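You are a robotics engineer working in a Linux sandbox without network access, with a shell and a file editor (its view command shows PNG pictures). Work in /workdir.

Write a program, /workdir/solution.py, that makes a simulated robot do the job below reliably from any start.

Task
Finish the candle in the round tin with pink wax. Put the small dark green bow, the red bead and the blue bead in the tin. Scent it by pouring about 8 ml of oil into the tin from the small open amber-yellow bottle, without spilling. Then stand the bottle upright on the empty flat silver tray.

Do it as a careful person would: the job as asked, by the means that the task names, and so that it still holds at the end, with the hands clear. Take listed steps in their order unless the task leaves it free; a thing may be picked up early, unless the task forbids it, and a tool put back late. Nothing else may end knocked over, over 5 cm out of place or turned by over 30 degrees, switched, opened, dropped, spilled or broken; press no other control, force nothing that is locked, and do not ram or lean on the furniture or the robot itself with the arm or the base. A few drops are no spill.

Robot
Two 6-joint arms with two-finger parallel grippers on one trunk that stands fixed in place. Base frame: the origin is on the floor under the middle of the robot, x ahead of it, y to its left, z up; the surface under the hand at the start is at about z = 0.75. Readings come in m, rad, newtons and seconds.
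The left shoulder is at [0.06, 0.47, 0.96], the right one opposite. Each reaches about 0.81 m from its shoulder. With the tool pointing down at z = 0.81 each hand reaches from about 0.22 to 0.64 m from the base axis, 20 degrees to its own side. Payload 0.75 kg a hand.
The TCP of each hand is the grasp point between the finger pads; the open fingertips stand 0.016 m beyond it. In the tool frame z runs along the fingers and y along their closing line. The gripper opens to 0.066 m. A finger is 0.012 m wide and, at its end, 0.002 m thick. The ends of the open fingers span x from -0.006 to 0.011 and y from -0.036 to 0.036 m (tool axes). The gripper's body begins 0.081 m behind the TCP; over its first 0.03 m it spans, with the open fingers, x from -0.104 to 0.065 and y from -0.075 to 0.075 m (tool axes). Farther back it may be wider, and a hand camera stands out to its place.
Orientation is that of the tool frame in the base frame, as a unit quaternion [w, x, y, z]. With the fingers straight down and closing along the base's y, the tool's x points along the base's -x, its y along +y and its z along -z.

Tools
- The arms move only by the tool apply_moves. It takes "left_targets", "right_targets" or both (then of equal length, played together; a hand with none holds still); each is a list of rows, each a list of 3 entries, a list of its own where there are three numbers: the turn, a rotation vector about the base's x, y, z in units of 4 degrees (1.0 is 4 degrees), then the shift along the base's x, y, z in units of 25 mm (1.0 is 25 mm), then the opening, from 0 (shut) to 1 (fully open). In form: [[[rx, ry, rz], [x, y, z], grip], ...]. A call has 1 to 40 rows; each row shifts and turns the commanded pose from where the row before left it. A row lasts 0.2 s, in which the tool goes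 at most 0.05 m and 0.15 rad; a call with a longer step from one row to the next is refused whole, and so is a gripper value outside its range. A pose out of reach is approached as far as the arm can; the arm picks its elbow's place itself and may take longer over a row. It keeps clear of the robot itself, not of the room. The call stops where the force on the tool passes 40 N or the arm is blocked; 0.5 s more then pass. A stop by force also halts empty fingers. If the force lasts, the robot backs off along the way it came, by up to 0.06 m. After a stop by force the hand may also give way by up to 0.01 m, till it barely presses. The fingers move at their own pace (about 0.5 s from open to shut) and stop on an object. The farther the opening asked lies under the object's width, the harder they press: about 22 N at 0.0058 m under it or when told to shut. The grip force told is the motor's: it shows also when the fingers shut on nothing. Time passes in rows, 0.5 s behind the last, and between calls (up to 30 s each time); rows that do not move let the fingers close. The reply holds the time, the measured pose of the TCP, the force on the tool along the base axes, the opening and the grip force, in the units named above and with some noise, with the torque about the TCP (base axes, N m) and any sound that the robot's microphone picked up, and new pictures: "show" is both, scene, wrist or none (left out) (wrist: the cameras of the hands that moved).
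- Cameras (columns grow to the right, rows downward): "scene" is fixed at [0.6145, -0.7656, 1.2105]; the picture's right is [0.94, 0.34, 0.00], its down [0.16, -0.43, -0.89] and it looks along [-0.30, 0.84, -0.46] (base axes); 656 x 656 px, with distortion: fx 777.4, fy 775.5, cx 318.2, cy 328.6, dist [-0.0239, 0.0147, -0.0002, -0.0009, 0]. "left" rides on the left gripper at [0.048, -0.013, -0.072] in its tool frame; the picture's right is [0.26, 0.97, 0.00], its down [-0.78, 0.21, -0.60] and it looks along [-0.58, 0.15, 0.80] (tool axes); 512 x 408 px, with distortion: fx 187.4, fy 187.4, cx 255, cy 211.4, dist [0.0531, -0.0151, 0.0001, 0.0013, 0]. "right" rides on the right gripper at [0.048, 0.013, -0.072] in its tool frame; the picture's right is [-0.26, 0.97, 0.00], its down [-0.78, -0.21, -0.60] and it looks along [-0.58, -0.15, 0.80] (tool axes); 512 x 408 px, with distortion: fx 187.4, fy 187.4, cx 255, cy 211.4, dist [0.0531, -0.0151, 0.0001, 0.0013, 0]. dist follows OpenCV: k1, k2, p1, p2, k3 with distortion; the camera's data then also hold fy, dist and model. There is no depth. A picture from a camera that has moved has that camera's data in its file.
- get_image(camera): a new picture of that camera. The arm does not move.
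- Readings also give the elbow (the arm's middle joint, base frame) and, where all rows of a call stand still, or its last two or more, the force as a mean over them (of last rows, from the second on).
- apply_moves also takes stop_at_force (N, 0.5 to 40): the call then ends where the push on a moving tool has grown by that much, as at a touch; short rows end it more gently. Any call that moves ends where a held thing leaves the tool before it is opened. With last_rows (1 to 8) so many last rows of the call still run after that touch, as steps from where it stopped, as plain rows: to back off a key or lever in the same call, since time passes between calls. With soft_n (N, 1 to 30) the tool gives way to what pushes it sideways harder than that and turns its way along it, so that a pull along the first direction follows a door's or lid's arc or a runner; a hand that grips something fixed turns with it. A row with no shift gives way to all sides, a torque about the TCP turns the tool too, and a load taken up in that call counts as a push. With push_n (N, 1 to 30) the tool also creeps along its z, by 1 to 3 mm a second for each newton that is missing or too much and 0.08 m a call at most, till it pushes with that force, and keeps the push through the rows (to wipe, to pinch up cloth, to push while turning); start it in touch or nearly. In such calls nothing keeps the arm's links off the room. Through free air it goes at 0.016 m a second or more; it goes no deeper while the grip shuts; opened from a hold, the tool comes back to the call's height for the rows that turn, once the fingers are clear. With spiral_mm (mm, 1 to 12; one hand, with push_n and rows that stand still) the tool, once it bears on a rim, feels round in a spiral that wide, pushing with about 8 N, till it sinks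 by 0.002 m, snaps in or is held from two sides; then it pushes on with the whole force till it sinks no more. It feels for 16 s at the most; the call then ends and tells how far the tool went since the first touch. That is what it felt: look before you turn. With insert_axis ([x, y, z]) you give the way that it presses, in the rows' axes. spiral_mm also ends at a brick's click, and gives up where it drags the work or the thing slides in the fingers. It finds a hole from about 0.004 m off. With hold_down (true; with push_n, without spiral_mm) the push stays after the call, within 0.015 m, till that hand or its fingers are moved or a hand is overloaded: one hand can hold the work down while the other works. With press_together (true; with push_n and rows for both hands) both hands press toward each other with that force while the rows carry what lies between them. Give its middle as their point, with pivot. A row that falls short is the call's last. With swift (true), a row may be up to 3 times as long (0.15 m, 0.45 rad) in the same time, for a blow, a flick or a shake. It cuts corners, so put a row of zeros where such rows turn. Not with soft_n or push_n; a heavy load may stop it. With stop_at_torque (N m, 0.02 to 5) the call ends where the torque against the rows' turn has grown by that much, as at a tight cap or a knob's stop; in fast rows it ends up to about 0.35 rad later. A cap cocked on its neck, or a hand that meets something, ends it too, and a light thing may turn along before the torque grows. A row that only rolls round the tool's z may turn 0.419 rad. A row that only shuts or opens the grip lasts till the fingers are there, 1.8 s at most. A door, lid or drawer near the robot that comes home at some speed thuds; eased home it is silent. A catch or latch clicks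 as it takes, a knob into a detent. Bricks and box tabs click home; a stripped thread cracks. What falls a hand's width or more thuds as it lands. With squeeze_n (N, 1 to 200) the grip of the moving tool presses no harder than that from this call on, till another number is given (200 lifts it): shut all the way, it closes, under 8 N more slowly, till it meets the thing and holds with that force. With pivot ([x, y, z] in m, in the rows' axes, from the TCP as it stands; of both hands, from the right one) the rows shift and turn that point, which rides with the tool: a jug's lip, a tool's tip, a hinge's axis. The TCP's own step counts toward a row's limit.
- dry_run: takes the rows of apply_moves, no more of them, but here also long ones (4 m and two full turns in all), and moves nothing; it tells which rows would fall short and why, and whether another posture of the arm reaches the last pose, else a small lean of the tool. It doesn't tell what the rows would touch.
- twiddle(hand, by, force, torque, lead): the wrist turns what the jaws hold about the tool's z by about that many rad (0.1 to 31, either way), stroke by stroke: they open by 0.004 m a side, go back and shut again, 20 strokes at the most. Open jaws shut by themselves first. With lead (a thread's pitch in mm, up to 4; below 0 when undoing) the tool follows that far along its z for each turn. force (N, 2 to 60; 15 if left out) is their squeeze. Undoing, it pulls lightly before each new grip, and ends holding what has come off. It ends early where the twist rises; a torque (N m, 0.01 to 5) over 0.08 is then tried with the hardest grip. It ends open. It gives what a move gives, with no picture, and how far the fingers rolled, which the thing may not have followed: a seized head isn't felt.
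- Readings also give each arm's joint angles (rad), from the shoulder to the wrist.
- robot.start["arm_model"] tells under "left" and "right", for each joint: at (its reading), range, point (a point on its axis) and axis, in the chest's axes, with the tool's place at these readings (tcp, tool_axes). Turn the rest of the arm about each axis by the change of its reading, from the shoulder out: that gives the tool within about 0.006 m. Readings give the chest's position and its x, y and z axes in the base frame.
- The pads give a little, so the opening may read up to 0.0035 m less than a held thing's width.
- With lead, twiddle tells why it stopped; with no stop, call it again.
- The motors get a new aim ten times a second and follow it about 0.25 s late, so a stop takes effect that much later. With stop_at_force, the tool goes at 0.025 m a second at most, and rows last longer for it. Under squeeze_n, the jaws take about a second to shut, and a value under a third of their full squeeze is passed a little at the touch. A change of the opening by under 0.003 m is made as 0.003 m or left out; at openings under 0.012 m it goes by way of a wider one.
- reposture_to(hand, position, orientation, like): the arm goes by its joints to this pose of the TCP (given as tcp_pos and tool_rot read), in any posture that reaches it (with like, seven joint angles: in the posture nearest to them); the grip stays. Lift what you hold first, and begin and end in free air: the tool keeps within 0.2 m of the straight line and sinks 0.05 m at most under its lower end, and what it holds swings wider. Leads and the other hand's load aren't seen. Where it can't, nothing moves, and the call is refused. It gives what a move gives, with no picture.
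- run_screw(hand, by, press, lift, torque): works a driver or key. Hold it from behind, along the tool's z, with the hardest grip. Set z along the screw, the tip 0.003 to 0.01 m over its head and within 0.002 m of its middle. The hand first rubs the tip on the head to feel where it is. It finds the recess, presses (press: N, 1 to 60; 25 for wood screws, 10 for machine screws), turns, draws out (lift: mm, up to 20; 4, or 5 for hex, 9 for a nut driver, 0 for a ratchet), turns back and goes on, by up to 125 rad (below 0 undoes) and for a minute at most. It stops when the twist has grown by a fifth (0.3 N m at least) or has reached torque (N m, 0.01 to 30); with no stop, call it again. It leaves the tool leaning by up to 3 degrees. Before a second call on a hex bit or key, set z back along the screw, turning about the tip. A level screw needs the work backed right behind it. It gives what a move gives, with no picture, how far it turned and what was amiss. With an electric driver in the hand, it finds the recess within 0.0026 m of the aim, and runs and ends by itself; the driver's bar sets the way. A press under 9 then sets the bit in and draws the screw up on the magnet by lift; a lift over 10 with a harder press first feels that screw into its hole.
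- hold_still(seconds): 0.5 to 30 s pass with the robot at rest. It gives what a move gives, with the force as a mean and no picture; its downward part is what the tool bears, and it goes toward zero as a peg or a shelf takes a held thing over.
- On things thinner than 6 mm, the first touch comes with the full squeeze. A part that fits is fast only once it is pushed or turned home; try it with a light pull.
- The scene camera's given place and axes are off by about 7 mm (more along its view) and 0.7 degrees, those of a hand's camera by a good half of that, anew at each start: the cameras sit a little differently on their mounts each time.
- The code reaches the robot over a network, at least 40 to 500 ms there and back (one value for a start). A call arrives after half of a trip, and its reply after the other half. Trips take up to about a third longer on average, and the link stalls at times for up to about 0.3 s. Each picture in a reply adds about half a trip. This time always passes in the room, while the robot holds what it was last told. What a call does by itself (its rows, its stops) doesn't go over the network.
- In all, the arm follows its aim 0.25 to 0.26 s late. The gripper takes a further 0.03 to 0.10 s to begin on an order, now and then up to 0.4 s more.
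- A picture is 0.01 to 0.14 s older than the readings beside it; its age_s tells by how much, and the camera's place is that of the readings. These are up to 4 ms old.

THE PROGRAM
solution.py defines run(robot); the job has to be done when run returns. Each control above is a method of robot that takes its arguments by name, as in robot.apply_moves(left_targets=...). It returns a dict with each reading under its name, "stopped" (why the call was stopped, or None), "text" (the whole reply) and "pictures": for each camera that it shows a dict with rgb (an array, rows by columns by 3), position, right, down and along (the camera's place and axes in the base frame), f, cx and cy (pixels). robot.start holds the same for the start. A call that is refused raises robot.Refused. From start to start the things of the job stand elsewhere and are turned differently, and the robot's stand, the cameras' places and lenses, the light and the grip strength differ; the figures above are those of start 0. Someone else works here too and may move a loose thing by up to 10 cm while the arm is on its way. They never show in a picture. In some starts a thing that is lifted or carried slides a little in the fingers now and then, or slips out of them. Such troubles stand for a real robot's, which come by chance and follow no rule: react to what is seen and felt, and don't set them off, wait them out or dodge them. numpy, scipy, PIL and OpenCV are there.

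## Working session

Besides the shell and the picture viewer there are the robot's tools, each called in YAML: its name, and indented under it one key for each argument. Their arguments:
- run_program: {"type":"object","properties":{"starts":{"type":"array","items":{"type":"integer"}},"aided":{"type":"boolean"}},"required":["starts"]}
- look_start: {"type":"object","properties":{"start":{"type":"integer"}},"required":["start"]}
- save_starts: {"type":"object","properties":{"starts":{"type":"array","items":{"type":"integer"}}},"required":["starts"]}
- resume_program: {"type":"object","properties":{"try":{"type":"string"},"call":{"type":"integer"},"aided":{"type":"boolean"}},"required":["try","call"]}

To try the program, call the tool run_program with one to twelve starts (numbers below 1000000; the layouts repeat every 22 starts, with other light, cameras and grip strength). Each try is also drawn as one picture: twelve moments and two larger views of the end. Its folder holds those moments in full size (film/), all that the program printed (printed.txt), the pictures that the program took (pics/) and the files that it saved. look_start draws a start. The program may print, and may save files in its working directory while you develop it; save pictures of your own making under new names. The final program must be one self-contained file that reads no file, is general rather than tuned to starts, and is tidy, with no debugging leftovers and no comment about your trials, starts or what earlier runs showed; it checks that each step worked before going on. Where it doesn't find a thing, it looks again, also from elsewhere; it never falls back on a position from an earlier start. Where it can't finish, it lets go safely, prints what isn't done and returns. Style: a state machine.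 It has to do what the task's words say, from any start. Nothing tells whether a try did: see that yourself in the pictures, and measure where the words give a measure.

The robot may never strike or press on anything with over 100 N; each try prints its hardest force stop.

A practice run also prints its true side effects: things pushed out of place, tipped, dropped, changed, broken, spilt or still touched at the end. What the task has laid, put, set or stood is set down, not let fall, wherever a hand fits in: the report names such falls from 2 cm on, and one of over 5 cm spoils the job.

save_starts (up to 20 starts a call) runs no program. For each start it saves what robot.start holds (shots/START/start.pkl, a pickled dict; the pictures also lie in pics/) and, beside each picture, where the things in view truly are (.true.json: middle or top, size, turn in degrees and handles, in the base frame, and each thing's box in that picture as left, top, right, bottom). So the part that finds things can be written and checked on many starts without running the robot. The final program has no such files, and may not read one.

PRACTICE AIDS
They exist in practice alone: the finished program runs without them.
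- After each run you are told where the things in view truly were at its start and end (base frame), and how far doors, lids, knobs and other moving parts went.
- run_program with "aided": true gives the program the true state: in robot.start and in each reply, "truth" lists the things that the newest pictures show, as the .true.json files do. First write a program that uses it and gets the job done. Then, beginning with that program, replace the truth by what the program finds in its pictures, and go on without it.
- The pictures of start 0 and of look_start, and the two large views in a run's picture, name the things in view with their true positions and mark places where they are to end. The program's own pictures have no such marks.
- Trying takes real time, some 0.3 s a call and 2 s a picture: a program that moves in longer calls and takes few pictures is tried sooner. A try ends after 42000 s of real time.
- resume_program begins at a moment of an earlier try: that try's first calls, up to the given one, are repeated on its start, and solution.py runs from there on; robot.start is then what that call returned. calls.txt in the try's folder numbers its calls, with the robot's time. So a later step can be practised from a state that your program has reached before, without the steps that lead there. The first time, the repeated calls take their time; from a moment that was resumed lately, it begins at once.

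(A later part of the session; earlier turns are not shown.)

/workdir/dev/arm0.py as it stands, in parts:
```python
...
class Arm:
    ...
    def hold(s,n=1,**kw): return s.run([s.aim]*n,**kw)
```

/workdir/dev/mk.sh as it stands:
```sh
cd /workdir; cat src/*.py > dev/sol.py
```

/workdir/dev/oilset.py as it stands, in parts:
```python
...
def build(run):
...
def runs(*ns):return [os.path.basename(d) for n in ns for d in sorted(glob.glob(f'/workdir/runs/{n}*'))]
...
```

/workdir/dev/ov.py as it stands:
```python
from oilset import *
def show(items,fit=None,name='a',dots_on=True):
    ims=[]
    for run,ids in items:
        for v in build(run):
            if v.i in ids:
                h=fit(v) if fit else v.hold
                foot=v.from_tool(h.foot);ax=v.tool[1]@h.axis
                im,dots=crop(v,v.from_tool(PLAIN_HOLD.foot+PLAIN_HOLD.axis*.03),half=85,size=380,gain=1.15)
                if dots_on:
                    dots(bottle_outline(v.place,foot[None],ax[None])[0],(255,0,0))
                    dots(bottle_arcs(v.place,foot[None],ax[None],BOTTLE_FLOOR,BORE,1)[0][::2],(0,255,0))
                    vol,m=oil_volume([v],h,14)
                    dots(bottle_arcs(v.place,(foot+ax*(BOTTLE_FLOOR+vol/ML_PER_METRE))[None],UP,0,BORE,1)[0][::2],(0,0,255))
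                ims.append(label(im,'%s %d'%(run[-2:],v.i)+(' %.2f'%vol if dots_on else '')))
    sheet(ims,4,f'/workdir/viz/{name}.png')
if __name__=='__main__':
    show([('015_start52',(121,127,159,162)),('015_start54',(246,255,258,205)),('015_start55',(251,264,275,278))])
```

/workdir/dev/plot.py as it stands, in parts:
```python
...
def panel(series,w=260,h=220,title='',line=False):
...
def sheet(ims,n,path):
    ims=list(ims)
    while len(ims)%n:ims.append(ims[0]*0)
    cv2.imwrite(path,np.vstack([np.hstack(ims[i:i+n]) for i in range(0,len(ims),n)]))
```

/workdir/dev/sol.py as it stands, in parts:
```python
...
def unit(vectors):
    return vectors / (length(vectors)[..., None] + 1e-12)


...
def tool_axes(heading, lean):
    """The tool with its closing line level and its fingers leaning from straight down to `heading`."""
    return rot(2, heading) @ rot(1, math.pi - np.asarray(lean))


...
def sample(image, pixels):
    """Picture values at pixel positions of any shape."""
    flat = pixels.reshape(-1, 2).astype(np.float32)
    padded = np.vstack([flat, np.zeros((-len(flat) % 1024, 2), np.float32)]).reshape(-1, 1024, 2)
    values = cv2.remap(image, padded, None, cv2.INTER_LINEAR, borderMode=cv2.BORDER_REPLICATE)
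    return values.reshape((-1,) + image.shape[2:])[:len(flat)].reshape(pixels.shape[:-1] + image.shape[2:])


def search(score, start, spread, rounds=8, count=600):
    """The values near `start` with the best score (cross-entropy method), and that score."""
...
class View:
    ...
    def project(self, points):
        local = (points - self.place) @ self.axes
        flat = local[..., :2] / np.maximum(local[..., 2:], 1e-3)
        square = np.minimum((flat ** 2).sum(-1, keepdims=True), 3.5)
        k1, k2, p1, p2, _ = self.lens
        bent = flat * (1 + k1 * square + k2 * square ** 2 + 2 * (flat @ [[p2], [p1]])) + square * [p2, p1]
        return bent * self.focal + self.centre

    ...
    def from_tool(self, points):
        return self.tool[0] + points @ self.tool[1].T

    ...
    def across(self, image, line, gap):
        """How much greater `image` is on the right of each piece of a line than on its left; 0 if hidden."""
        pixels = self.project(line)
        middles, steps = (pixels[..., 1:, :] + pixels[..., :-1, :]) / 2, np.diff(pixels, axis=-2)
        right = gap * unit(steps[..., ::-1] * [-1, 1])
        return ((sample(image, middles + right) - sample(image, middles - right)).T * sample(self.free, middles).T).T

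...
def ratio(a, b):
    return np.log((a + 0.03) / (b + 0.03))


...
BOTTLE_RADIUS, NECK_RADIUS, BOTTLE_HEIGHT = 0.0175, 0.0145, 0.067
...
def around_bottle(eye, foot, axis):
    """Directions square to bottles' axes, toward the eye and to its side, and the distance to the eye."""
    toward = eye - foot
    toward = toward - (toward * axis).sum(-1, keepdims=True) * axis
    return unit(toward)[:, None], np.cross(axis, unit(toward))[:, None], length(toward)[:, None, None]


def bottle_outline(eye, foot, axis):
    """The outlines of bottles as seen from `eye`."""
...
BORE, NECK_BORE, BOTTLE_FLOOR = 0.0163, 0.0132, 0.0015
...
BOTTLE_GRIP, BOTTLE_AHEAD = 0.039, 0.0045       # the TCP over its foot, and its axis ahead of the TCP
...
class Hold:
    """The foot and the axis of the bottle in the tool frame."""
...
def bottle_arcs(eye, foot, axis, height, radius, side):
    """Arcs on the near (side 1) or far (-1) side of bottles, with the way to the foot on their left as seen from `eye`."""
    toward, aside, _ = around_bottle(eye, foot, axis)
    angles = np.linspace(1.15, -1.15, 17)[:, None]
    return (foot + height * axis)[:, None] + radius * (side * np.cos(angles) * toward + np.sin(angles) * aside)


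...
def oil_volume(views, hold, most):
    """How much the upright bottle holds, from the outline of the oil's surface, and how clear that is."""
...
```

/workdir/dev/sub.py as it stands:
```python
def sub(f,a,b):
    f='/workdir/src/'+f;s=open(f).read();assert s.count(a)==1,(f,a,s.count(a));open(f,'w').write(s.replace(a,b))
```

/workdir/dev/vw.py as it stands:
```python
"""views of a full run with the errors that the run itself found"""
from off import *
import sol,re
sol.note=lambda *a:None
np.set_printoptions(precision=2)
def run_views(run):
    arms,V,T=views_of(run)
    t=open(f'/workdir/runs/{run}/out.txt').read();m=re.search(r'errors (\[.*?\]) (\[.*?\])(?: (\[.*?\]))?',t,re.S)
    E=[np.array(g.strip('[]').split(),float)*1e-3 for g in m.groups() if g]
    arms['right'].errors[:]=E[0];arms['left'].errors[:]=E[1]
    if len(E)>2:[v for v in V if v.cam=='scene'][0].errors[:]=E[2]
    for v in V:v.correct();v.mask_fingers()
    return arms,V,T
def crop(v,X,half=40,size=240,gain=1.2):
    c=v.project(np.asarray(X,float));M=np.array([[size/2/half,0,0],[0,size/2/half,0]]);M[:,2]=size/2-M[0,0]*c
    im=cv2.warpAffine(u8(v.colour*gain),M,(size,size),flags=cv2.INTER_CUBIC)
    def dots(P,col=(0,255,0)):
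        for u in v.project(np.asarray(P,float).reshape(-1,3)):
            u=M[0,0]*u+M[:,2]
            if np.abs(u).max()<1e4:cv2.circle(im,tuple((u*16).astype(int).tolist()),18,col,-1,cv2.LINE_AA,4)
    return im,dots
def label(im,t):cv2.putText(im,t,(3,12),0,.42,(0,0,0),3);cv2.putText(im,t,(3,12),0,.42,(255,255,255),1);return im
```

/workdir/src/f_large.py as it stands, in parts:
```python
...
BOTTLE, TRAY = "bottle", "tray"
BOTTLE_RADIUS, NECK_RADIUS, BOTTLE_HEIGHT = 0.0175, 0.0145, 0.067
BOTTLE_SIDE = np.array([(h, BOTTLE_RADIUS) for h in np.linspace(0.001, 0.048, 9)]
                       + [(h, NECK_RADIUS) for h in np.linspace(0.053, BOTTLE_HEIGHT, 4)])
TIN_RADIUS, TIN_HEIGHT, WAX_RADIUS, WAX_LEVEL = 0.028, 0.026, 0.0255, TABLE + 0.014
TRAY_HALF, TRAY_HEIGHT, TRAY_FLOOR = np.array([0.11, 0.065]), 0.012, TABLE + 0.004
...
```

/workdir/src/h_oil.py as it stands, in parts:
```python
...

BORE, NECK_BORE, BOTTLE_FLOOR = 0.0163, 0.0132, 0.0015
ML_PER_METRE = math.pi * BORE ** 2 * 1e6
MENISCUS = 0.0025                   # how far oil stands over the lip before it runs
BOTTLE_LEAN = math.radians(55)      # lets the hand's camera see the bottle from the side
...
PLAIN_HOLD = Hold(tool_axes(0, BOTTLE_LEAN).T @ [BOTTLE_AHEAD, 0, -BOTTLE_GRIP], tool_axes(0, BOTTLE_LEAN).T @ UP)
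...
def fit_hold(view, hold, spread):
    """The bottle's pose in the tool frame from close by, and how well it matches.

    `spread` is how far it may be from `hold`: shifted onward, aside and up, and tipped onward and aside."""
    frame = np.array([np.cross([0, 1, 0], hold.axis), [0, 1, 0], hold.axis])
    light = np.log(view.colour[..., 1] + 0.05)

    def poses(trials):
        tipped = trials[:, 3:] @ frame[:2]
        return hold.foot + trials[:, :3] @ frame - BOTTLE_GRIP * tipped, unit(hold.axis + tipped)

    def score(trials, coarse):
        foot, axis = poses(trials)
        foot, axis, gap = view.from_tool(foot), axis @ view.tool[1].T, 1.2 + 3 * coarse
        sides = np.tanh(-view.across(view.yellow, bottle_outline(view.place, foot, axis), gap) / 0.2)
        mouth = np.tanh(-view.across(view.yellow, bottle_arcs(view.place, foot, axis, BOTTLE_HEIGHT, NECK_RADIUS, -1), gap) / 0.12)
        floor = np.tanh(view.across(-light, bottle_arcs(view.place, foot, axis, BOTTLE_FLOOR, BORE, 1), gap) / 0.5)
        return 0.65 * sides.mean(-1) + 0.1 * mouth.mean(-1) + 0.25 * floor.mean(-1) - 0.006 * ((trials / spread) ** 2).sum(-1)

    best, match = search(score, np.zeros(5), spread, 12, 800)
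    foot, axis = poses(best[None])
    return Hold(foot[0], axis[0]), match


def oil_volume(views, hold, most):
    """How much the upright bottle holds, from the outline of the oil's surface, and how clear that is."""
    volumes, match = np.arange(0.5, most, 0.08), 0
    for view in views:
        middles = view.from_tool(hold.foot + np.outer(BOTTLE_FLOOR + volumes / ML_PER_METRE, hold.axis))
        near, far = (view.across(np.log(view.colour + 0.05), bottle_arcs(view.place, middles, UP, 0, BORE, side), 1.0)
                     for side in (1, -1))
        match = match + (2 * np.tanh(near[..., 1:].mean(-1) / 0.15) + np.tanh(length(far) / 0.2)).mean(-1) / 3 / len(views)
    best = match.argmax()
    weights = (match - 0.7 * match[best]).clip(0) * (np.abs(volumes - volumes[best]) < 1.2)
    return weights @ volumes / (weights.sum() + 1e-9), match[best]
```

View /workdir/viz/a.png

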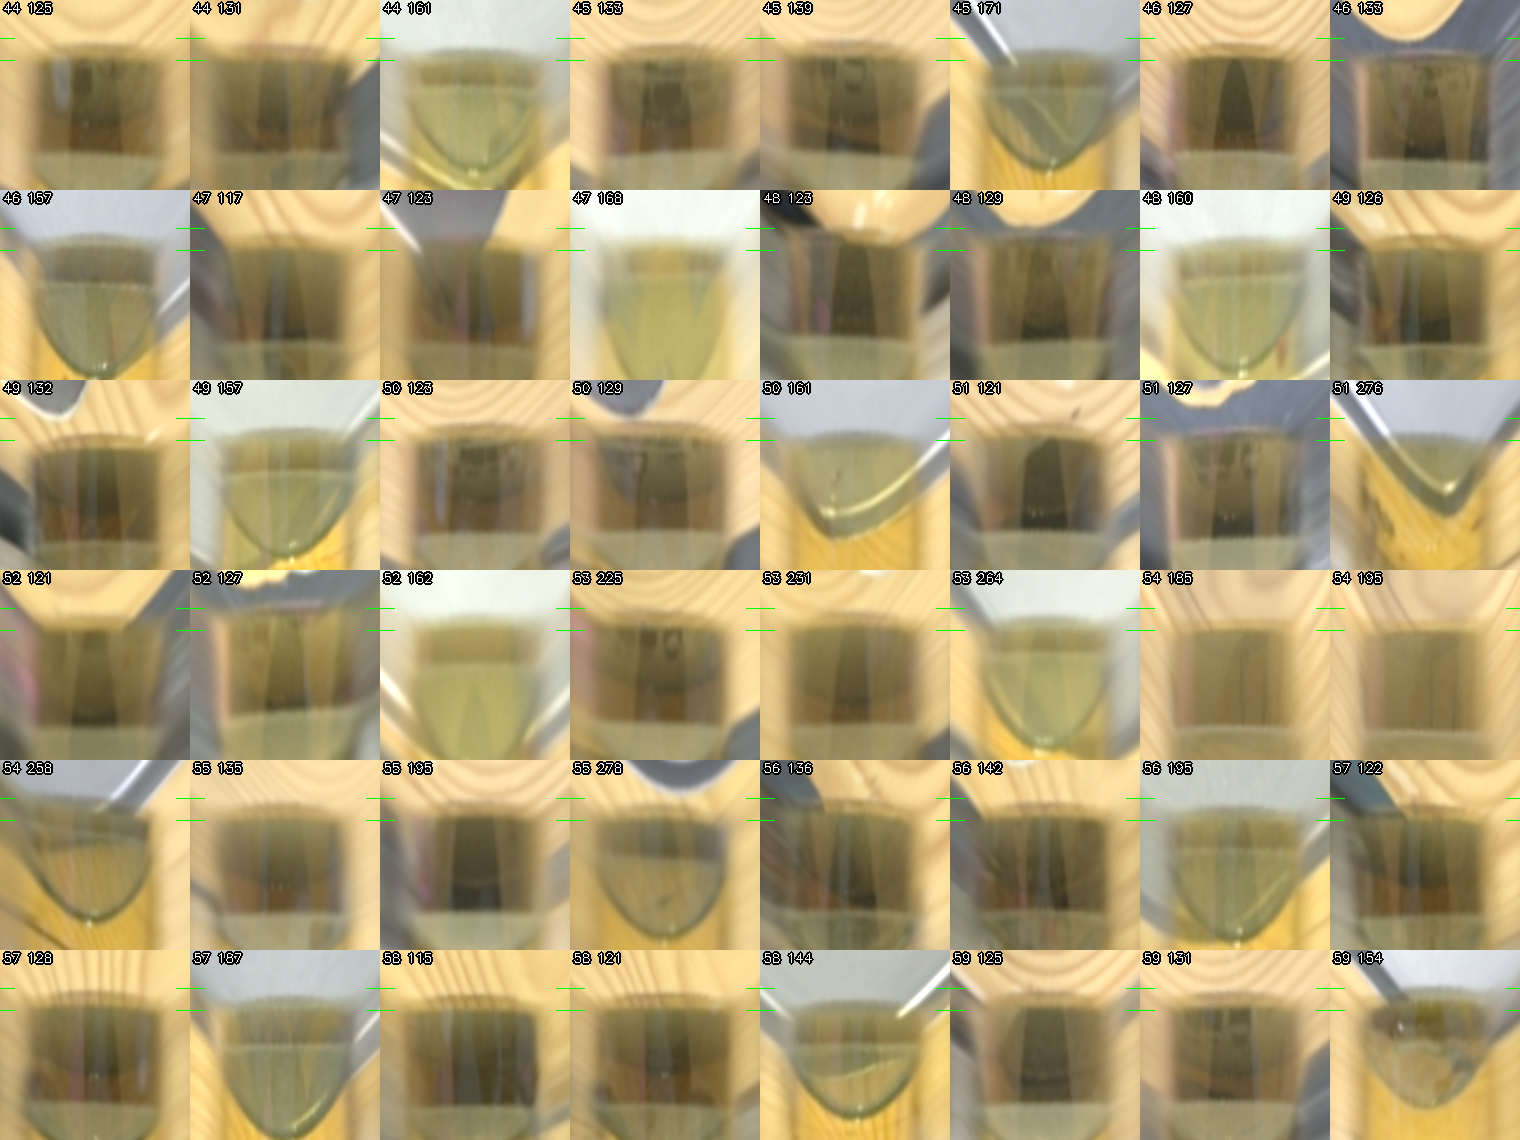

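```bash
cd /workdir/dev; cat > ov3.py <<'E'
from oilset import *
from plot import panel
G=[]
for run in runs('012','013','015'):
    if run[-2:] in('47','51','55'):continue
    S=[v for v in build(run) if v.m>.33]
    if run[-2:]=='54':S=[v for v in S if v.i>220]
    if run[-2:]=='57':S=[v for v in S if v.i<170]
    G.append((run,S,Hold(np.median([v.hold.foot for v in S],0),unit(np.median([v.hold.axis for v in S],0)))))
if __name__=='__main__':
  hs=np.arange(-.004,.007,.0001);ims=[];res={}
  for run,S,h in G:
    P={k:[] for k in('lb','lg','lr','y','b')}
    for v in S:
        foot=v.from_tool(h.foot);ax=v.tool[1]@h.axis;t,a,_=around_bottle(v.place,foot[None],ax[None]);ang=np.linspace(.9,-.9,40)[:,None]
        c=sample(v.colour,v.project(foot+hs[:,None,None]*ax+BORE*(np.cos(ang)*t[0]+np.sin(ang)*a[0])));l=np.log(c+.05)
        for k,f in dict(lb=-l[...,2],lg=-l[...,1],lr=-l[...,0],y=ratio(c[...,1],c[...,2]),b=-c[...,2]).items():
            g=(f[12:]-f[:-12]).mean(1);P[k].append((hs[6:-6]*1e3,g))
    for k in P:
        e=[]
        for x,g in P[k]:w=(g-.6*g.max()).clip(0)*(abs(x-x[g.argmax()])<1.5);e.append(w@x/(w.sum()+1e-9))
        res.setdefault(k,[]).append(np.array(e))
    print(run,*['%s %s'%(k,np.round(res[k][-1],1)) for k in('lb','y')])
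    ims+=[panel(P[k],250,170,run[-2:]+k,True) for k in('lb','lg','y')]
  for k in res:print(k,np.mean([e.mean() for e in res[k]]),np.sqrt(np.mean([e.var(ddof=1) for e in res[k]])))
  sheet(ims,6,'/workdir/viz/a.png')
E
python3 ov3.py
```

```text
012_start44 lb [-0.3  0.4  1.2  0.5  0.8 -0.2 -0.9] y [-0.1  0.6  1.5  0.8  1.1  0.2 -0.2]
012_start45 lb [ 0.2 -0.   2.3  0.9 -0.4 -1.4 -1.3] y [ 0.4  0.2  0.9  1.  -0.3 -1.5 -0.7]
013_start46 lb [ 1.5  0.8  0.3  0.4 -0.6  0.4] y [ 0.3 -0.6  0.5  0.4 -0.5  0.1]
013_start48 lb [ 0.7 -0.3 -0.5  1.4  0.9  0.3] y [ 0.1 -0.5 -0.1  0.6  1.4  0.5]
013_start49 lb [-0.1  1.8  0.8  0.8  0.1  0.2] y [0.1 2.  0.9 0.9 0.3 0.8]
013_start50 lb [1.4 0.7 1.2 0.9 0.2 0.4 0.6] y [1.6 0.8 1.  1.2 0.4 0.9 1.3]
015_start52 lb [ 0.8 -0.2 -3.1 -2.4 -3.4 -2.5 -1.2] y [ 0.7 -0.2  1.7 -1.7 -1.1 -0.3 -1.2]
015_start53 lb [ 3.7  4.3  1.  -0.9 -0.7 -1.   0.7] y [ 3.9  4.4  0.3 -1.  -0.7 -1.   1.1]
015_start54 lb [ 0.7 -0.2 -0.9 -0.1  1.6 -0.1] y [ 0.8  0.1 -0.8 -0.1  0.2  0.4]
015_start56 lb [ 0.5 -0.1  0.5  0.1  0.1 -0.1  0.4 -0.2 -0.4] y [ 0.7  0.1  0.5  0.1 -2.8 -0.2  0.4 -0.1  0.1]
015_start57 lb [ 2.   2.1  0.8 -0.4 -1.4 -1. ] y [ 2.2  2.2  0.9 -0.4 -1.3 -1. ]
015_start58 lb [0.9 0.5 1.  0.  0.  0.6] y [1.  0.6 1.2 0.1 0.2 1.5]
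015_start59 lb [-0.8 -0.7  0.9  0.1  1.2  0.7] y [-0.5 -0.4  1.1  0.3  1.4  0.6]
lb 0.24461211624450593 1.0754403198378584
lg 0.7605387992118667 1.4104025971851113
lr 1.3493001224324745 1.478998091180474
y 0.39127195378140506 1.030648143667141
b -0.038906418115154544 1.019151860625289
```

View /workdir/viz/a.png

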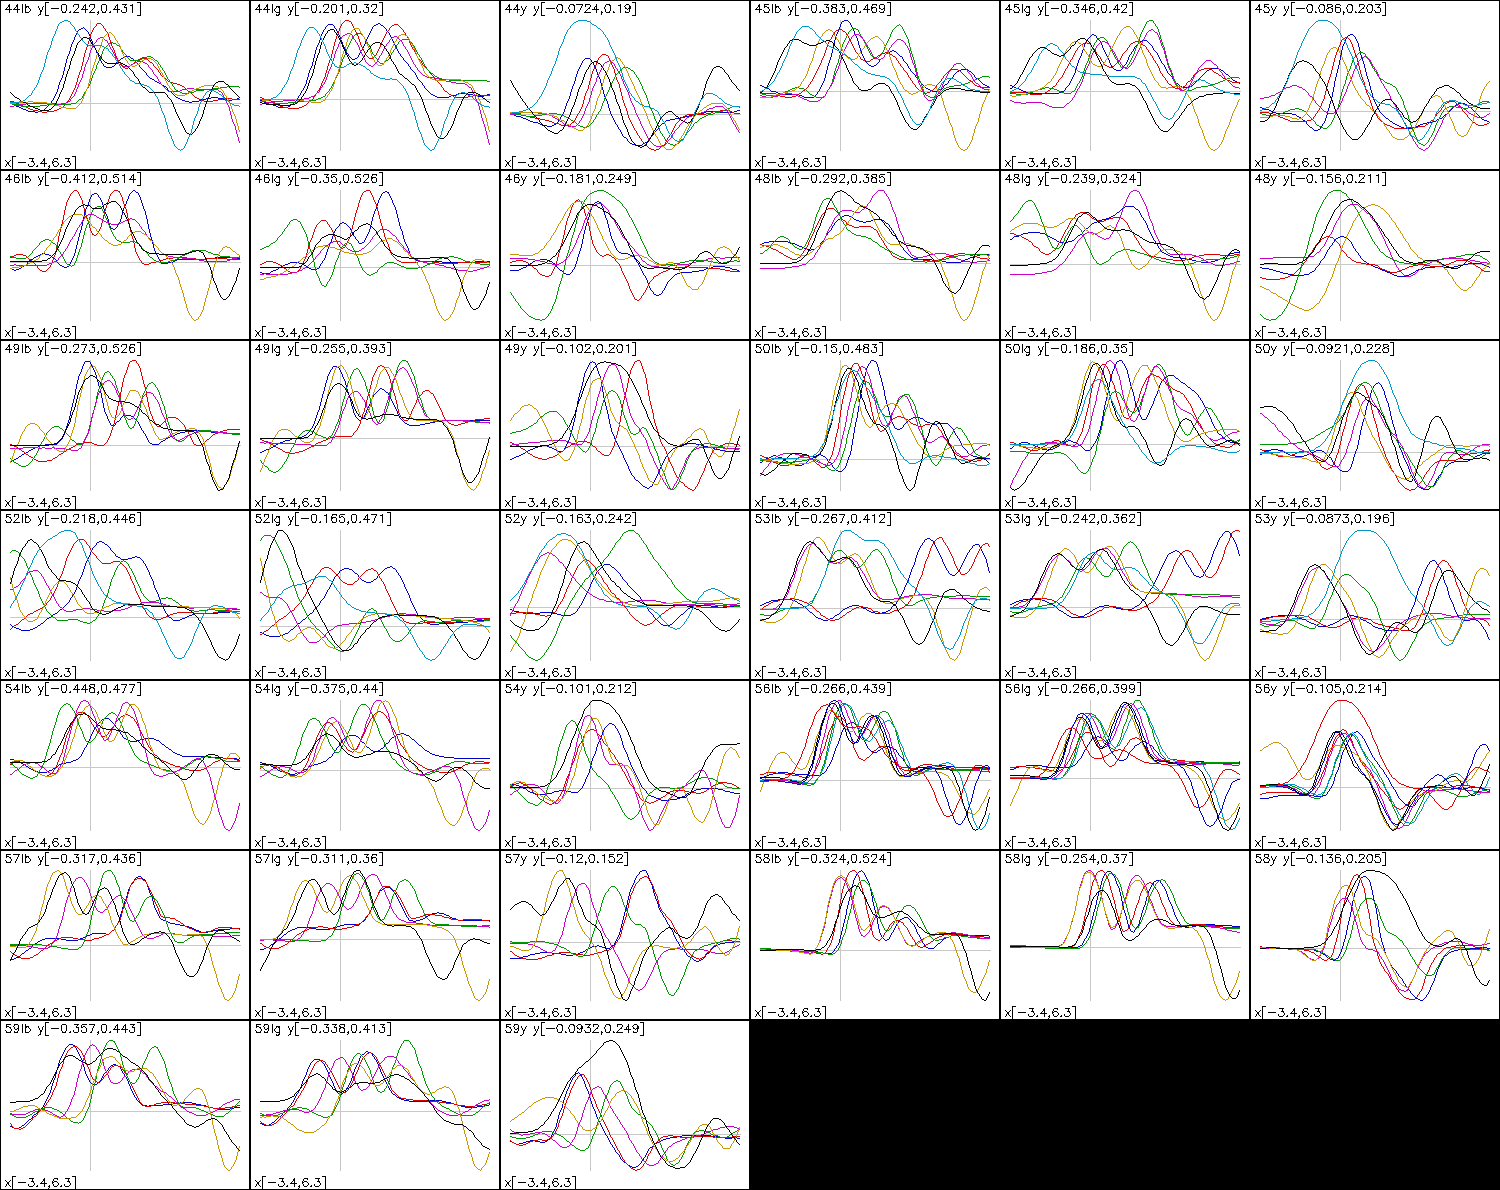

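```bash
cd /workdir/dev; cat > ov4.py <<'E'
from oilset import *
import sol
def mk(foot_r=BORE,wf=.25,wm=.1,sf=.2,side_r=BOTTLE_RADIUS,neck=NECK_RADIUS,H=BOTTLE_HEIGHT,sh=(.048,.053),arc=1.15,wd=0,prior=.006,count=800,rounds=12,gap0=1.2):
    SIDE=np.array([(0,foot_r)]+[(h,side_r) for h in np.linspace(0.004,sh[0],8)]+[(h,neck) for h in np.linspace(sh[1],H,4)])
    def fit(view,hold,spread):
        sol.BOTTLE_SIDE=SIDE
        frame=np.array([np.cross([0,1,0],hold.axis),[0,1,0],hold.axis]);light=np.log(view.colour[...,1]+.05)
        def poses(t):
            tip=t[:,3:]@frame[:2]
            return hold.foot+t[:,:3]@frame-BOTTLE_GRIP*tip,unit(hold.axis+tip)
        def score(t,coarse):
            foot,axis=poses(t);foot,axis,gap=view.from_tool(foot),axis@view.tool[1].T,gap0+3*coarse
            sides=np.tanh(-view.across(view.yellow,bottle_outline(view.place,foot,axis),gap)/.2)
            mouth=np.tanh(-view.across(view.yellow,bottle_arcs(view.place,foot,axis,H,neck,-1),gap)/.12)
            fl=np.tanh(view.across(view.yellow,bottle_arcs(view.place,foot,axis,0,foot_r,1),gap)/sf)
            s=(1-wf-wm-wd)*sides.mean(-1)+wm*mouth.mean(-1)+wf*fl.mean(-1)-prior*((t/spread)**2).sum(-1)
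            if wd:s=s+wd*np.tanh(view.across(-light,bottle_arcs(view.place,foot,axis,BOTTLE_FLOOR,BORE,1),gap)/.5).mean(-1)
            return s
        b,m=search(score,np.zeros(5),spread,rounds,count);f,a=poses(b[None]);return Hold(f[0],a[0]),m
    return fit
ALL=[[v for v in build(r) if v.m>.3 and not(r[-2:]=='54' and v.i<220)] for r in runs('012','013','015')]
def evaluate(fit,show=False):
    var=[];M=[];Y=[];D=[]
    for S in ALL:
        E={}
        for v in S:
            h,m=fit(v,v.hold,np.array((0.003,0.001,0.003,0.04,0.015)));M.append(m);v.new=h
            vol,mm=oil_volume([v],h,13)
            Y.append([(h.foot+BOTTLE_GRIP*h.axis)[1]*1e3,np.degrees(h.axis[1])])
            if mm>.5 and not(v.run[-2:]=='51' and v.ep>2):E.setdefault(v.ep,[]).append(vol)
        if show:print(S[0].run,*[np.round(e,2) for e in E.values()])
        for e in E.values():
            if len(e)>1:D+=list((np.array(e)-np.mean(e))*np.sqrt(len(e)/(len(e)-1)))
    return 'match %.3f  vol sd %.3f  mad %.3f y sd %s'%(np.mean(M),np.std(D),np.median(np.abs(D))*1.48,np.std(Y,0))
if __name__=='__main__':
    print('old',evaluate(sol.fit_hold))
    print('yellow',evaluate(mk(),True))
    for kw in (dict(wf=.35),dict(wd=.1),dict(foot_r=.017),dict(side_r=.017),dict(side_r=.018),dict(neck=.014),dict(neck=.015),dict(H=.066),dict(H=.065),dict(H=.068),dict(sh=(.047,.052)),dict(sh=(.049,.054)),dict(prior=.002)):print(kw,evaluate(mk(**kw)),flush=True)
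E
time python3 ov4.py
```

```text
old match 0.458  vol sd 0.394  mad 0.365 y sd [0.85 0.57]
012_start44 [10.73 10.77 10.2 ] [3.99] [3.81] [2.33]
012_start45 [10.64 10.59 10.64] [5.67] [3.15] [2.36 1.93]
013_start46 [10.66 10.65 10.16] [5.43] [3.33 3.35]
013_start47 [10.54 10.51 10.31] [5.82] [4.59] [3.51]
013_start48 [10.3  10.6  10.04] [5.92] [2.23 2.56]
013_start49 [10.81 10.77 10.7 ] [7.03] [3.25 2.9 ]
013_start50 [10.87 10.87 10.86] [7.44] [5.93] [0.92]
013_start51 [11.02 10.83 10.38] [5.48] [6.34 5.12 6.  ]
015_start52 [10.44 10.46  9.97] [6.99] [5.48] [3.21 3.39]
015_start53 [10.82 10.86 10.66] [6.61] [3.52] [2.6  1.92]
015_start54 [10.76 10.85] [6.76] [3.52] [2.3]
015_start55 [10.7  10.68 10.6  10.09 10.15] [5.54 5.88 5.49] [5.59] [4.41] [3.11 4.96]
015_start56 [10.63 10.75 10.53] [6.51] [3.49] [3.51] [3.42] [2.53]
015_start57 [10.67 10.82 10.95] [6.51] [4.62] [3.58 3.53 3.24 3.06]
015_start58 [10.83 10.81 10.8 ] [6.47] [3.3  2.69]
015_start59 [10.77 10.8  10.71] [6.97] [3.34 3.82]
yellow match 0.535  vol sd 0.333  mad 0.265 y sd [0.9  0.53]
{'wf': 0.35} match 0.550  vol sd 0.251  mad 0.264 y sd [0.86 0.51]
{'wd': 0.1} match 0.522  vol sd 0.329  mad 0.289 y sd [0.85 0.52]
{'foot_r': 0.017} match 0.540  vol sd 0.340  mad 0.251 y sd [0.93 0.55]
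{'side_r': 0.017} match 0.546  vol sd 0.314  mad 0.245 y sd [0.98 0.55]
{'side_r': 0.018} match 0.516  vol sd 0.258  mad 0.197 y sd [0.82 0.52]
{'neck': 0.014} match 0.535  vol sd 0.256  mad 0.241 y sd [0.9  0.54]
{'neck': 0.015} match 0.520  vol sd 0.320  mad 0.241 y sd [0.87 0.49]
{'H': 0.066} match 0.517  vol sd 0.247  mad 0.278 y sd [0.86 0.55]
{'H': 0.065} match 0.495  vol sd 0.312  mad 0.266 y sd [0.86 0.5 ]
{'H': 0.068} match 0.542  vol sd 0.327  mad 0.233 y sd [0.93 0.53]
{'sh': (0.047, 0.052)} match 0.537  vol sd 0.304  mad 0.242 y sd [0.86 0.53]
{'sh': (0.049, 0.054)} match 0.529  vol sd 0.260  mad 0.257 y sd [0.91 0.53]
{'prior': 0.002} match 0.537  vol sd 0.255  mad 0.259 y sd [0.9  0.64]
real	5m24.872s
user	5m10.731s
sys	0m11.046s
```

```bash
cd /workdir/dev; cat > ov5.py <<'E'
from ov4 import *
def mk2(feat='y',wf=.3,wm=.1,sf=.2,gap0=1.2,fgap=None,arc=1.15,prior=.004,foot_r=BORE):
    def fit(view,hold,spread):
        frame=np.array([np.cross([0,1,0],hold.axis),[0,1,0],hold.axis])
        F=dict(y=view.yellow,lb=-np.log(view.colour[...,2]+.05),ylb=view.yellow-np.log(view.colour[...,2]+.05))[feat]
        def poses(t):
            tip=t[:,3:]@frame[:2]
            return hold.foot+t[:,:3]@frame-BOTTLE_GRIP*tip,unit(hold.axis+tip)
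        def score(t,coarse):
            foot,axis=poses(t);foot,axis,gap=view.from_tool(foot),axis@view.tool[1].T,gap0+3*coarse
            sides=np.tanh(-view.across(view.yellow,bottle_outline(view.place,foot,axis),gap)/.2)
            mouth=np.tanh(-view.across(view.yellow,bottle_arcs(view.place,foot,axis,BOTTLE_HEIGHT,NECK_RADIUS,-1),gap)/.12)
            fl=np.tanh(view.across(F,bottle_arcs(view.place,foot,axis,0,foot_r,1),gap if fgap is None else fgap+3*coarse)/sf)
            return (1-wf-wm)*sides.mean(-1)+wm*mouth.mean(-1)+wf*fl.mean(-1)-prior*((t/spread)**2).sum(-1)
        b,m=search(score,np.zeros(5),spread,12,800);f,a=poses(b[None]);return Hold(f[0],a[0]),m
    return fit
if __name__=='__main__':
    sol.BOTTLE_SIDE=np.array([(0,BORE)]+[(h,.0173) for h in np.linspace(0.004,.048,8)]+[(h,.0143) for h in np.linspace(.053,.067,4)])
    K=[dict(),dict(feat='lb',sf=.3),dict(sf=.1),dict(fgap=.7,sf=.1),dict(feat='ylb',sf=.5),dict(feat='lb',sf=.2,fgap=.7)]
    for kw in K[int(sys.argv[1])::2]:
        r=evaluate(mk2(**kw))
        B=[]
        for S in ALL:
            e=[oil_volume([v],v.new,13)[0] for v in S if v.ep==0]
            B.append(e[-1]-e[0])
        print(kw,r,'bias',np.round(B,1),flush=True)
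E
python3 ov5.py 0 & python3 ov5.py 1; wait
```

```text
{'feat': 'lb', 'sf': 0.3} match 0.594  vol sd 0.291  mad 0.231 y sd [0.91 0.63] bias [-0.4 -0.7 -0.4 -0.3 -0.2 -0.1 -0.1 -0.4 -0.3 -0.1  0.2 -0.6 -0.   0.4  0.1 -0.1]
{} match 0.551  vol sd 0.252  mad 0.257 y sd [0.91 0.56] bias [-0.5  0.1 -0.5 -0.2 -0.5 -0.1 -0.  -0.4 -0.4 -0.1  0.1 -0.5 -0.1  0.3  0.  -0.1]
{'sf': 0.1} match 0.622  vol sd 0.271  mad 0.281 y sd [0.94 0.56] bias [-0.5  0.1 -0.5 -0.2 -0.5 -0.  -0.  -0.5 -0.5 -0.1  0.1 -0.5 -0.1  0.3  0.1 -0.1]
{'fgap': 0.7, 'sf': 0.1} match 0.578  vol sd 0.247  mad 0.273 y sd [0.93 0.56] bias [-0.6  0.1 -0.5 -0.2 -0.5 -0.1  0.  -0.4 -0.4 -0.1  0.1 -0.5 -0.   0.3  0.  -0.1]
{'feat': 'ylb', 'sf': 0.5} match 0.582  vol sd 0.275  mad 0.208 y sd [0.93 0.61] bias [-0.5  0.2 -0.4 -0.3 -0.2 -0.1 -0.  -0.4 -0.3 -0.1  0.2 -0.6 -0.1  0.4  0.  -0.1]
{'feat': 'lb', 'sf': 0.2, 'fgap': 0.7} match 0.591  vol sd 0.309  mad 0.256 y sd [0.91 0.64] bias [-0.4 -0.8 -0.4 -0.3 -0.3 -0.1 -0.  -0.6 -0.4 -0.1  0.2 -0.6  0.   0.4  0.1 -0.1]
```

```bash
cd /workdir/dev; python3 - <<'E'
from sub import sub
sub('f_large.py','''BOTTLE_RADIUS, NECK_RADIUS, BOTTLE_HEIGHT = 0.0175, 0.0145, 0.067
BOTTLE_SIDE = np.array([(h, BOTTLE_RADIUS) for h in np.linspace(0.001, 0.048, 9)]
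''','''BOTTLE_RADIUS, NECK_RADIUS, BOTTLE_HEIGHT = 0.0175, 0.0145, 0.067
BORE, NECK_BORE, BOTTLE_FLOOR = 0.0163, 0.0132, 0.0015
BOTTLE_SIDE = np.array([(0, BORE)] + [(h, BOTTLE_RADIUS) for h in np.linspace(0.004, 0.048, 8)]
''')
sub('h_oil.py','''BORE, NECK_BORE, BOTTLE_FLOOR = 0.0163, 0.0132, 0.0015
''','')
sub('h_oil.py','''    light = np.log(view.colour[..., 1] + 0.05)

    def poses''','''
    def poses''')
sub('h_oil.py','''        floor = np.tanh(view.across(-light, bottle_arcs(view.place, foot, axis, BOTTLE_FLOOR, BORE, 1), gap) / 0.5)
        return 0.65 * sides.mean(-1) + 0.1 * mouth.mean(-1) + 0.25 * floor.mean(-1) - 0.006 * ((trials / spread) ** 2).sum(-1)
''','''        base = np.tanh(view.across(view.yellow, bottle_arcs(view.place, foot, axis, 0, BORE, 1), gap) / 0.2)
        return 0.6 * sides.mean(-1) + 0.1 * mouth.mean(-1) + 0.3 * base.mean(-1) - 0.004 * ((trials / spread) ** 2).sum(-1)
''')
sub('h_oil.py','''def oil_volume(''','''def find_hold(view):
    """How the bottle sits in the fingers, however far it has slid, and how well that matches."""
    fits = [fit_hold(view, Hold(PLAIN_HOLD.foot - slid * PLAIN_HOLD.axis, PLAIN_HOLD.axis),
                     np.array([0.004, 0.001, 0.004, 0.08, 0.012])) for slid in np.arange(0, 0.035, 0.006)]
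    return fit_hold(view, max(fits, key=lambda fit: fit[1])[0], np.array([0.002, 0.0005, 0.002, 0.04, 0.005]))


def oil_volume(''')
E
sh mk.sh; cat > ov6.py <<'E'
from oilset import *
R=runs('012','013','015')[int(sys.argv[1])::2];D=[]
for r in R:
    print(r);E={}
    for v in build(r):
        t0=time.process_time();h,m=find_hold(v);t0=time.process_time()-t0
        t={t['name']:t for t in v.truth or []}.get(TN['bottle'],{})
        A=tool_axes(0,BOTTLE_LEAN);c=A@((np.array(t['centre'])-v.tool[0])@v.tool[1])*1e3 if t else np.zeros(3)
        f=A@(h.foot+h.axis*BOTTLE_HEIGHT/2)*1e3;vol,mm=oil_volume([v],h,13)
        if mm>.5 and not(v.run[-2:]=='51' and v.ep>2):E.setdefault(v.ep,[]).append(vol)
        if abs(f[2]-c[2])>3.5 or m<.42 or c[2]<-12:print('  ',v.i,v.tag[:5],'fit',f.round(1),'true',c.round(1),'tip',np.degrees(A@h.axis)[:2].round(1),'m %.2f vol %.2f %.2f t %.1f'%(m,vol,mm,t0))
    print('  ',*[np.round(e,2) for e in E.values()])
    for e in E.values():
        if len(e)>1:D+=list((np.array(e)-np.mean(e))*np.sqrt(len(e)/(len(e)-1)))
print(np.std(D))
E
python3 ov6.py 0 >/tmp/a & python3 ov6.py 1 > /tmp/b; wait; cat /tmp/a /tmp/b
```

```text
012_start44
   [10.73 10.77 10.24] [4.15] [3.94] [2.7  2.42]
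013_start46
   [10.65 10.65 10.09] [5.47] [3.3  3.36]
013_start48
   123 grasp fit [ 3.5 -0.6 -8.6] true [  6.7  -1.7 -12.1] tip [4.8 0.2] m 0.36 vol 10.84 0.88 t 1.1
   126 pour: fit [ 3.4 -1.1 -9.3] true [  7.1  -2.8 -12.6] tip [ 2.3 -0.1] m 0.38 vol 10.67 0.93 t 1.1
   129 pour: fit [ 3.4 -1.1 -9.2] true [  6.   -0.4 -12.5] tip [ 0.8 -0.1] m 0.60 vol 10.04 0.94 t 1.0
   [10.84 10.67 10.04] [5.95] [2.25 2.64]
013_start50
   161 stand fit [ 5.   0.5 -2.7] true [ 6.1  1.7 -6.2] tip [-1.   0.2] m 0.63 vol 1.26 0.28 t 1.1
   [10.88 10.88 10.89] [7.46] [6.02] [1.05]
015_start52
   121 grasp fit [ 3.6 -1.  -8.7] true [  0.8  -5.6 -12.5] tip [-0.8 -0.7] m 0.52 vol 10.42 0.91 t 1.1
   124 pour: fit [ 3.5 -0.5 -9.5] true [  0.   -5.1 -13.1] tip [-0.8 -0.3] m 0.54 vol 10.43 0.91 t 1.0
   127 pour: fit [ 4.6 -1.9 -8.6] true [  1.8  -6.4 -12.6] tip [-0.2 -0.7] m 0.62 vol 10.04 0.88 t 0.9
   137 pour: fit [  4.1  -0.6 -11.3] true [  0.7  -5.  -14.7] tip [-0.3 -0.5] m 0.57 vol 7.02 0.85 t 0.9
   149 pour: fit [  5.9  -1.4 -12.5] true [  2.6  -6.4 -16.5] tip [-3.9  0. ] m 0.61 vol 5.46 0.74 t 1.0
   159 pour: fit [  6.3  -1.1 -12. ] true [  3.   -5.4 -15.7] tip [-4.  -0.2] m 0.61 vol 3.27 0.67 t 1.1
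   162 stand fit [  6.2  -0.9 -12.9] true [  0.9  -4.6 -16.6] tip [-4.3 -0.2] m 0.66 vol 3.44 0.56 t 1.1
   [10.42 10.43 10.04] [7.02] [5.46] [3.27 3.44]
015_start54
   180 grasp fit [  3.3  -0.2 -33.8] true [  0.6  -4.  -35.1] tip [3.5 0.1] m 0.46 vol 10.72 0.71 t 1.0
   185 pour: fit [  2.7  -0.5 -33.9] true [  1.   -4.  -35.1] tip [2.9 0.1] m 0.47 vol 10.71 0.72 t 1.2
   190 pour: fit [  2.6  -0.7 -33. ] true [  1.1  -4.3 -34.6] tip [2.1 0.1] m 0.47 vol 10.72 0.72 t 1.1
   195 pour: fit [  2.1  -0.9 -33.2] true [  0.5  -4.1 -35.1] tip [1.5 0.1] m 0.47 vol 10.68 0.73 t 1.1
   200 pour: fit [  2.2  -0.9 -33.8] true [  1.   -3.8 -34.9] tip [ 2.1 -0. ] m 0.48 vol 10.71 0.72 t 1.1
   205 pour: fit [  2.1  -0.5 -33.7] true [  0.7  -4.4 -34.9] tip [2.8 0.2] m 0.49 vol 10.69 0.73 t 1.1
   [10.72 10.71 10.72 10.68 10.71 10.69 10.78 10.82] [6.8] [3.76] [2.66]
015_start56
   192 pour: fit [11.8 -2.2 -5.7] true [ -1.6   7.2 -10.7] tip [ 2.8 -0.6] m 0.53 vol 0.89 0.40 t 1.0
   195 stand fit [ 4.5 -1.5 -8.3] true [ -1.4   5.6 -12. ] tip [-1.1 -0.2] m 0.64 vol 2.50 0.68 t 1.0
   [10.64 10.82 10.52] [6.58] [3.58] [3.59] [3.49] [2.5]
015_start58
   [10.84 10.8  10.76] [6.53] [3.32 2.67]
0.22946504503551632
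012_start45
   148 pour: fit [3.9 0.6 0.6] true [ 1.   1.9 -2.9] tip [1.5 0.3] m 0.44 vol 5.69 0.89 t 1.1
   [10.63 10.64 10.65] [5.69] [3.17] [2.35 1.94]
013_start47
   117 grasp fit [ 3.7  0.5 -9.8] true [  2.1   1.9 -13.5] tip [ 1.7 -0.1] m 0.49 vol 10.53 0.83 t 1.1
   120 pour: fit [ 3.5  0.6 -9.5] true [  1.7   2.  -14.1] tip [ 1.4 -0. ] m 0.48 vol 10.52 0.83 t 1.1
   123 pour: fit [ 2.8  0.8 -8.9] true [  1.2   0.4 -12.8] tip [ 2.  -0.3] m 0.47 vol 10.26 0.70 t 1.1
   135 pour: fit [  3.1  -0.2 -10.4] true [  1.5  -0.1 -13. ] tip [ 1.2 -0.8] m 0.47 vol 5.87 0.72 t 1.1
   145 pour: fit [  5.2   0.9 -10.5] true [  2.9   0.5 -13.2] tip [-1.2 -0.1] m 0.48 vol 4.61 0.75 t 1.2
   154 pour: fit [  6.    0.3 -15.6] true [  4.    0.6 -18.5] tip [-6.  -0.2] m 0.54 vol 3.49 0.62 t 1.2
   165 pour: fit [ 10.1  -1.3 -14.1] true [  3.8  -0.3 -17.9] tip [-10.1   0.2] m 0.50 vol 12.83 0.23 t 1.1
   168 stand fit [  6.1   0.4 -16.3] true [  3.5   2.1 -20.7] tip [-8.  -0.1] m 0.66 vol 1.47 0.29 t 1.1
   [10.53 10.52 10.26] [5.87] [4.61] [3.49]
013_start49
   [10.81 10.8  10.78] [7.13] [3.27 2.98]
013_start51
   145 pour: fit [  4.9  -0.3 -13.7] true [  4.7   2.9 -14.2] tip [-0.6  0.1] m 0.47 vol 6.07 0.87 t 1.1
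   148 pour: fit [  4.4  -0.2 -13.4] true [  4.6   3.  -13.4] tip [-2.9 -0. ] m 0.61 vol 5.13 0.56 t 1.1
   150 pour: fit [  4.5  -0.6 -13. ] true [  3.7   2.6 -12.9] tip [-0.5  0.5] m 0.59 vol 6.03 0.75 t 1.0
   158 pour: fit [  4.2  -0.  -13. ] true [  4.4   3.9 -13.8] tip [-1.4  1.1] m 0.62 vol 0.55 0.25 t 1.0
   161 pour: fit [  4.8  -0.1 -12.7] true [  4.4   3.3 -13.4] tip [-0.1  0.9] m 0.58 vol 1.35 0.24 t 1.0
   164 pour: fit [  4.8   0.  -12.5] true [  3.3   3.4 -13.2] tip [-2.3  0.6] m 0.62 vol 2.43 0.44 t 1.0
   175 pour: fit [  3.8  -0.4 -13.6] true [  3.    3.6 -14. ] tip [-2.8  0.4] m 0.59 vol 0.60 0.27 t 1.1
   216 pour: fit [  3.9  -1.3 -13.4] true [  5.1   2.7 -13.4] tip [-7.3  0.3] m 0.60 vol 1.45 0.31 t 1.1
   [11.05 10.83 10.36] [5.39] [6.07 5.13 6.03]
015_start53
   241 pour: fit [  2.6  -0.2 -11.1] true [ -2.    2.1 -12.5] tip [-0.3 -0.3] m 0.53 vol 6.66 0.90 t 1.1
   251 pour: fit [  2.4   0.3 -10.5] true [ -1.6   3.3 -12.5] tip [ 0.5 -0.4] m 0.51 vol 3.55 0.80 t 1.1
   261 pour: fit [  2.3  -0.1 -11. ] true [ -1.9   2.1 -12.3] tip [-0.1 -0.3] m 0.53 vol 2.67 0.75 t 1.1
   264 stand fit [  4.2   0.9 -10. ] true [  0.9   5.5 -12.8] tip [-0.9 -0. ] m 0.64 vol 1.94 0.69 t 1.1
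   [10.83 10.87 10.65] [6.66] [3.55] [2.67 1.94]
015_start55
   198 pour: fit [  2.5   0.8 -22.9] true [ -1.   -1.3 -23.5] tip [-2.7 -0.3] m 0.52 vol 10.04 0.85 t 1.1
   200 pour: fit [  2.6  -0.5 -22. ] true [ -1.2  -3.4 -22.5] tip [-2.5 -0.1] m 0.64 vol 10.20 0.68 t 1.2
   210 pour: fit [  1.7   0.  -22.1] true [ -1.9  -1.7 -23.6] tip [-3.2 -0.1] m 0.64 vol 5.55 0.60 t 1.1
   264 pour: fit [  7.4   0.9 -11.1] true [  3.4  -0.7 -12.3] tip [-2.2 -0.1] m 0.61 vol 4.42 0.89 t 0.9
   278 stand fit [  4.7   1.5 -10.9] true [  3.7   2.1 -13. ] tip [-0.9 -1. ] m 0.42 vol 4.95 0.49 t 1.0
   [10.72 10.7  10.6  10.04 10.2 ] [5.55 5.9  5.54] [5.44] [4.42] [3.13]
015_start57
   122 grasp fit [ 4.7 -0.3 -7.4] true [ -0.   -1.  -12.1] tip [-0.3  0.3] m 0.55 vol 10.66 0.92 t 1.2
   125 pour: fit [ 4.7 -0.1 -7.3] true [  1.   -1.3 -11.9] tip [-0.3 -0. ] m 0.56 vol 10.78 0.91 t 1.1
   128 pour: fit [ 2.7  0.1 -7.4] true [ -0.6   1.9 -11.3] tip [1.1 0.1] m 0.50 vol 10.92 0.98 t 1.1
   139 pour: fit [ 3.4 -1.  -9.5] true [  0.2   0.6 -13.7] tip [-1.8  0.1] m 0.57 vol 6.57 0.94 t 1.1
   150 pour: fit [ 2.9 -0.7 -9.9] true [ -0.2   1.1 -14.6] tip [-0.5 -0.3] m 0.58 vol 4.87 0.92 t 1.1
   161 pour: fit [  3.8  -0.5 -10.3] true [  0.8   1.9 -14.7] tip [-2.4 -0.3] m 0.55 vol 3.63 0.80 t 1.1
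   [10.66 10.78 10.92] [6.57] [4.87] [3.63 3.55 3.14 3.05]
015_start59
   [10.76 10.79 10.69] [7.04] [3.37 3.84]
0.2758704611158368
```

```bash
cd /workdir/dev; python3 - <<'E'
from ov import *
show([('015_start56',(183,192)),('013_start47',(165,168)),('013_start48',(123,126)),('013_start51',(148,158)),('015_start55',(278,)),('012_start45',(148,171)),('015_start58',(144,))],lambda v:find_hold(v)[0])
E
```

```text
(no output)
```

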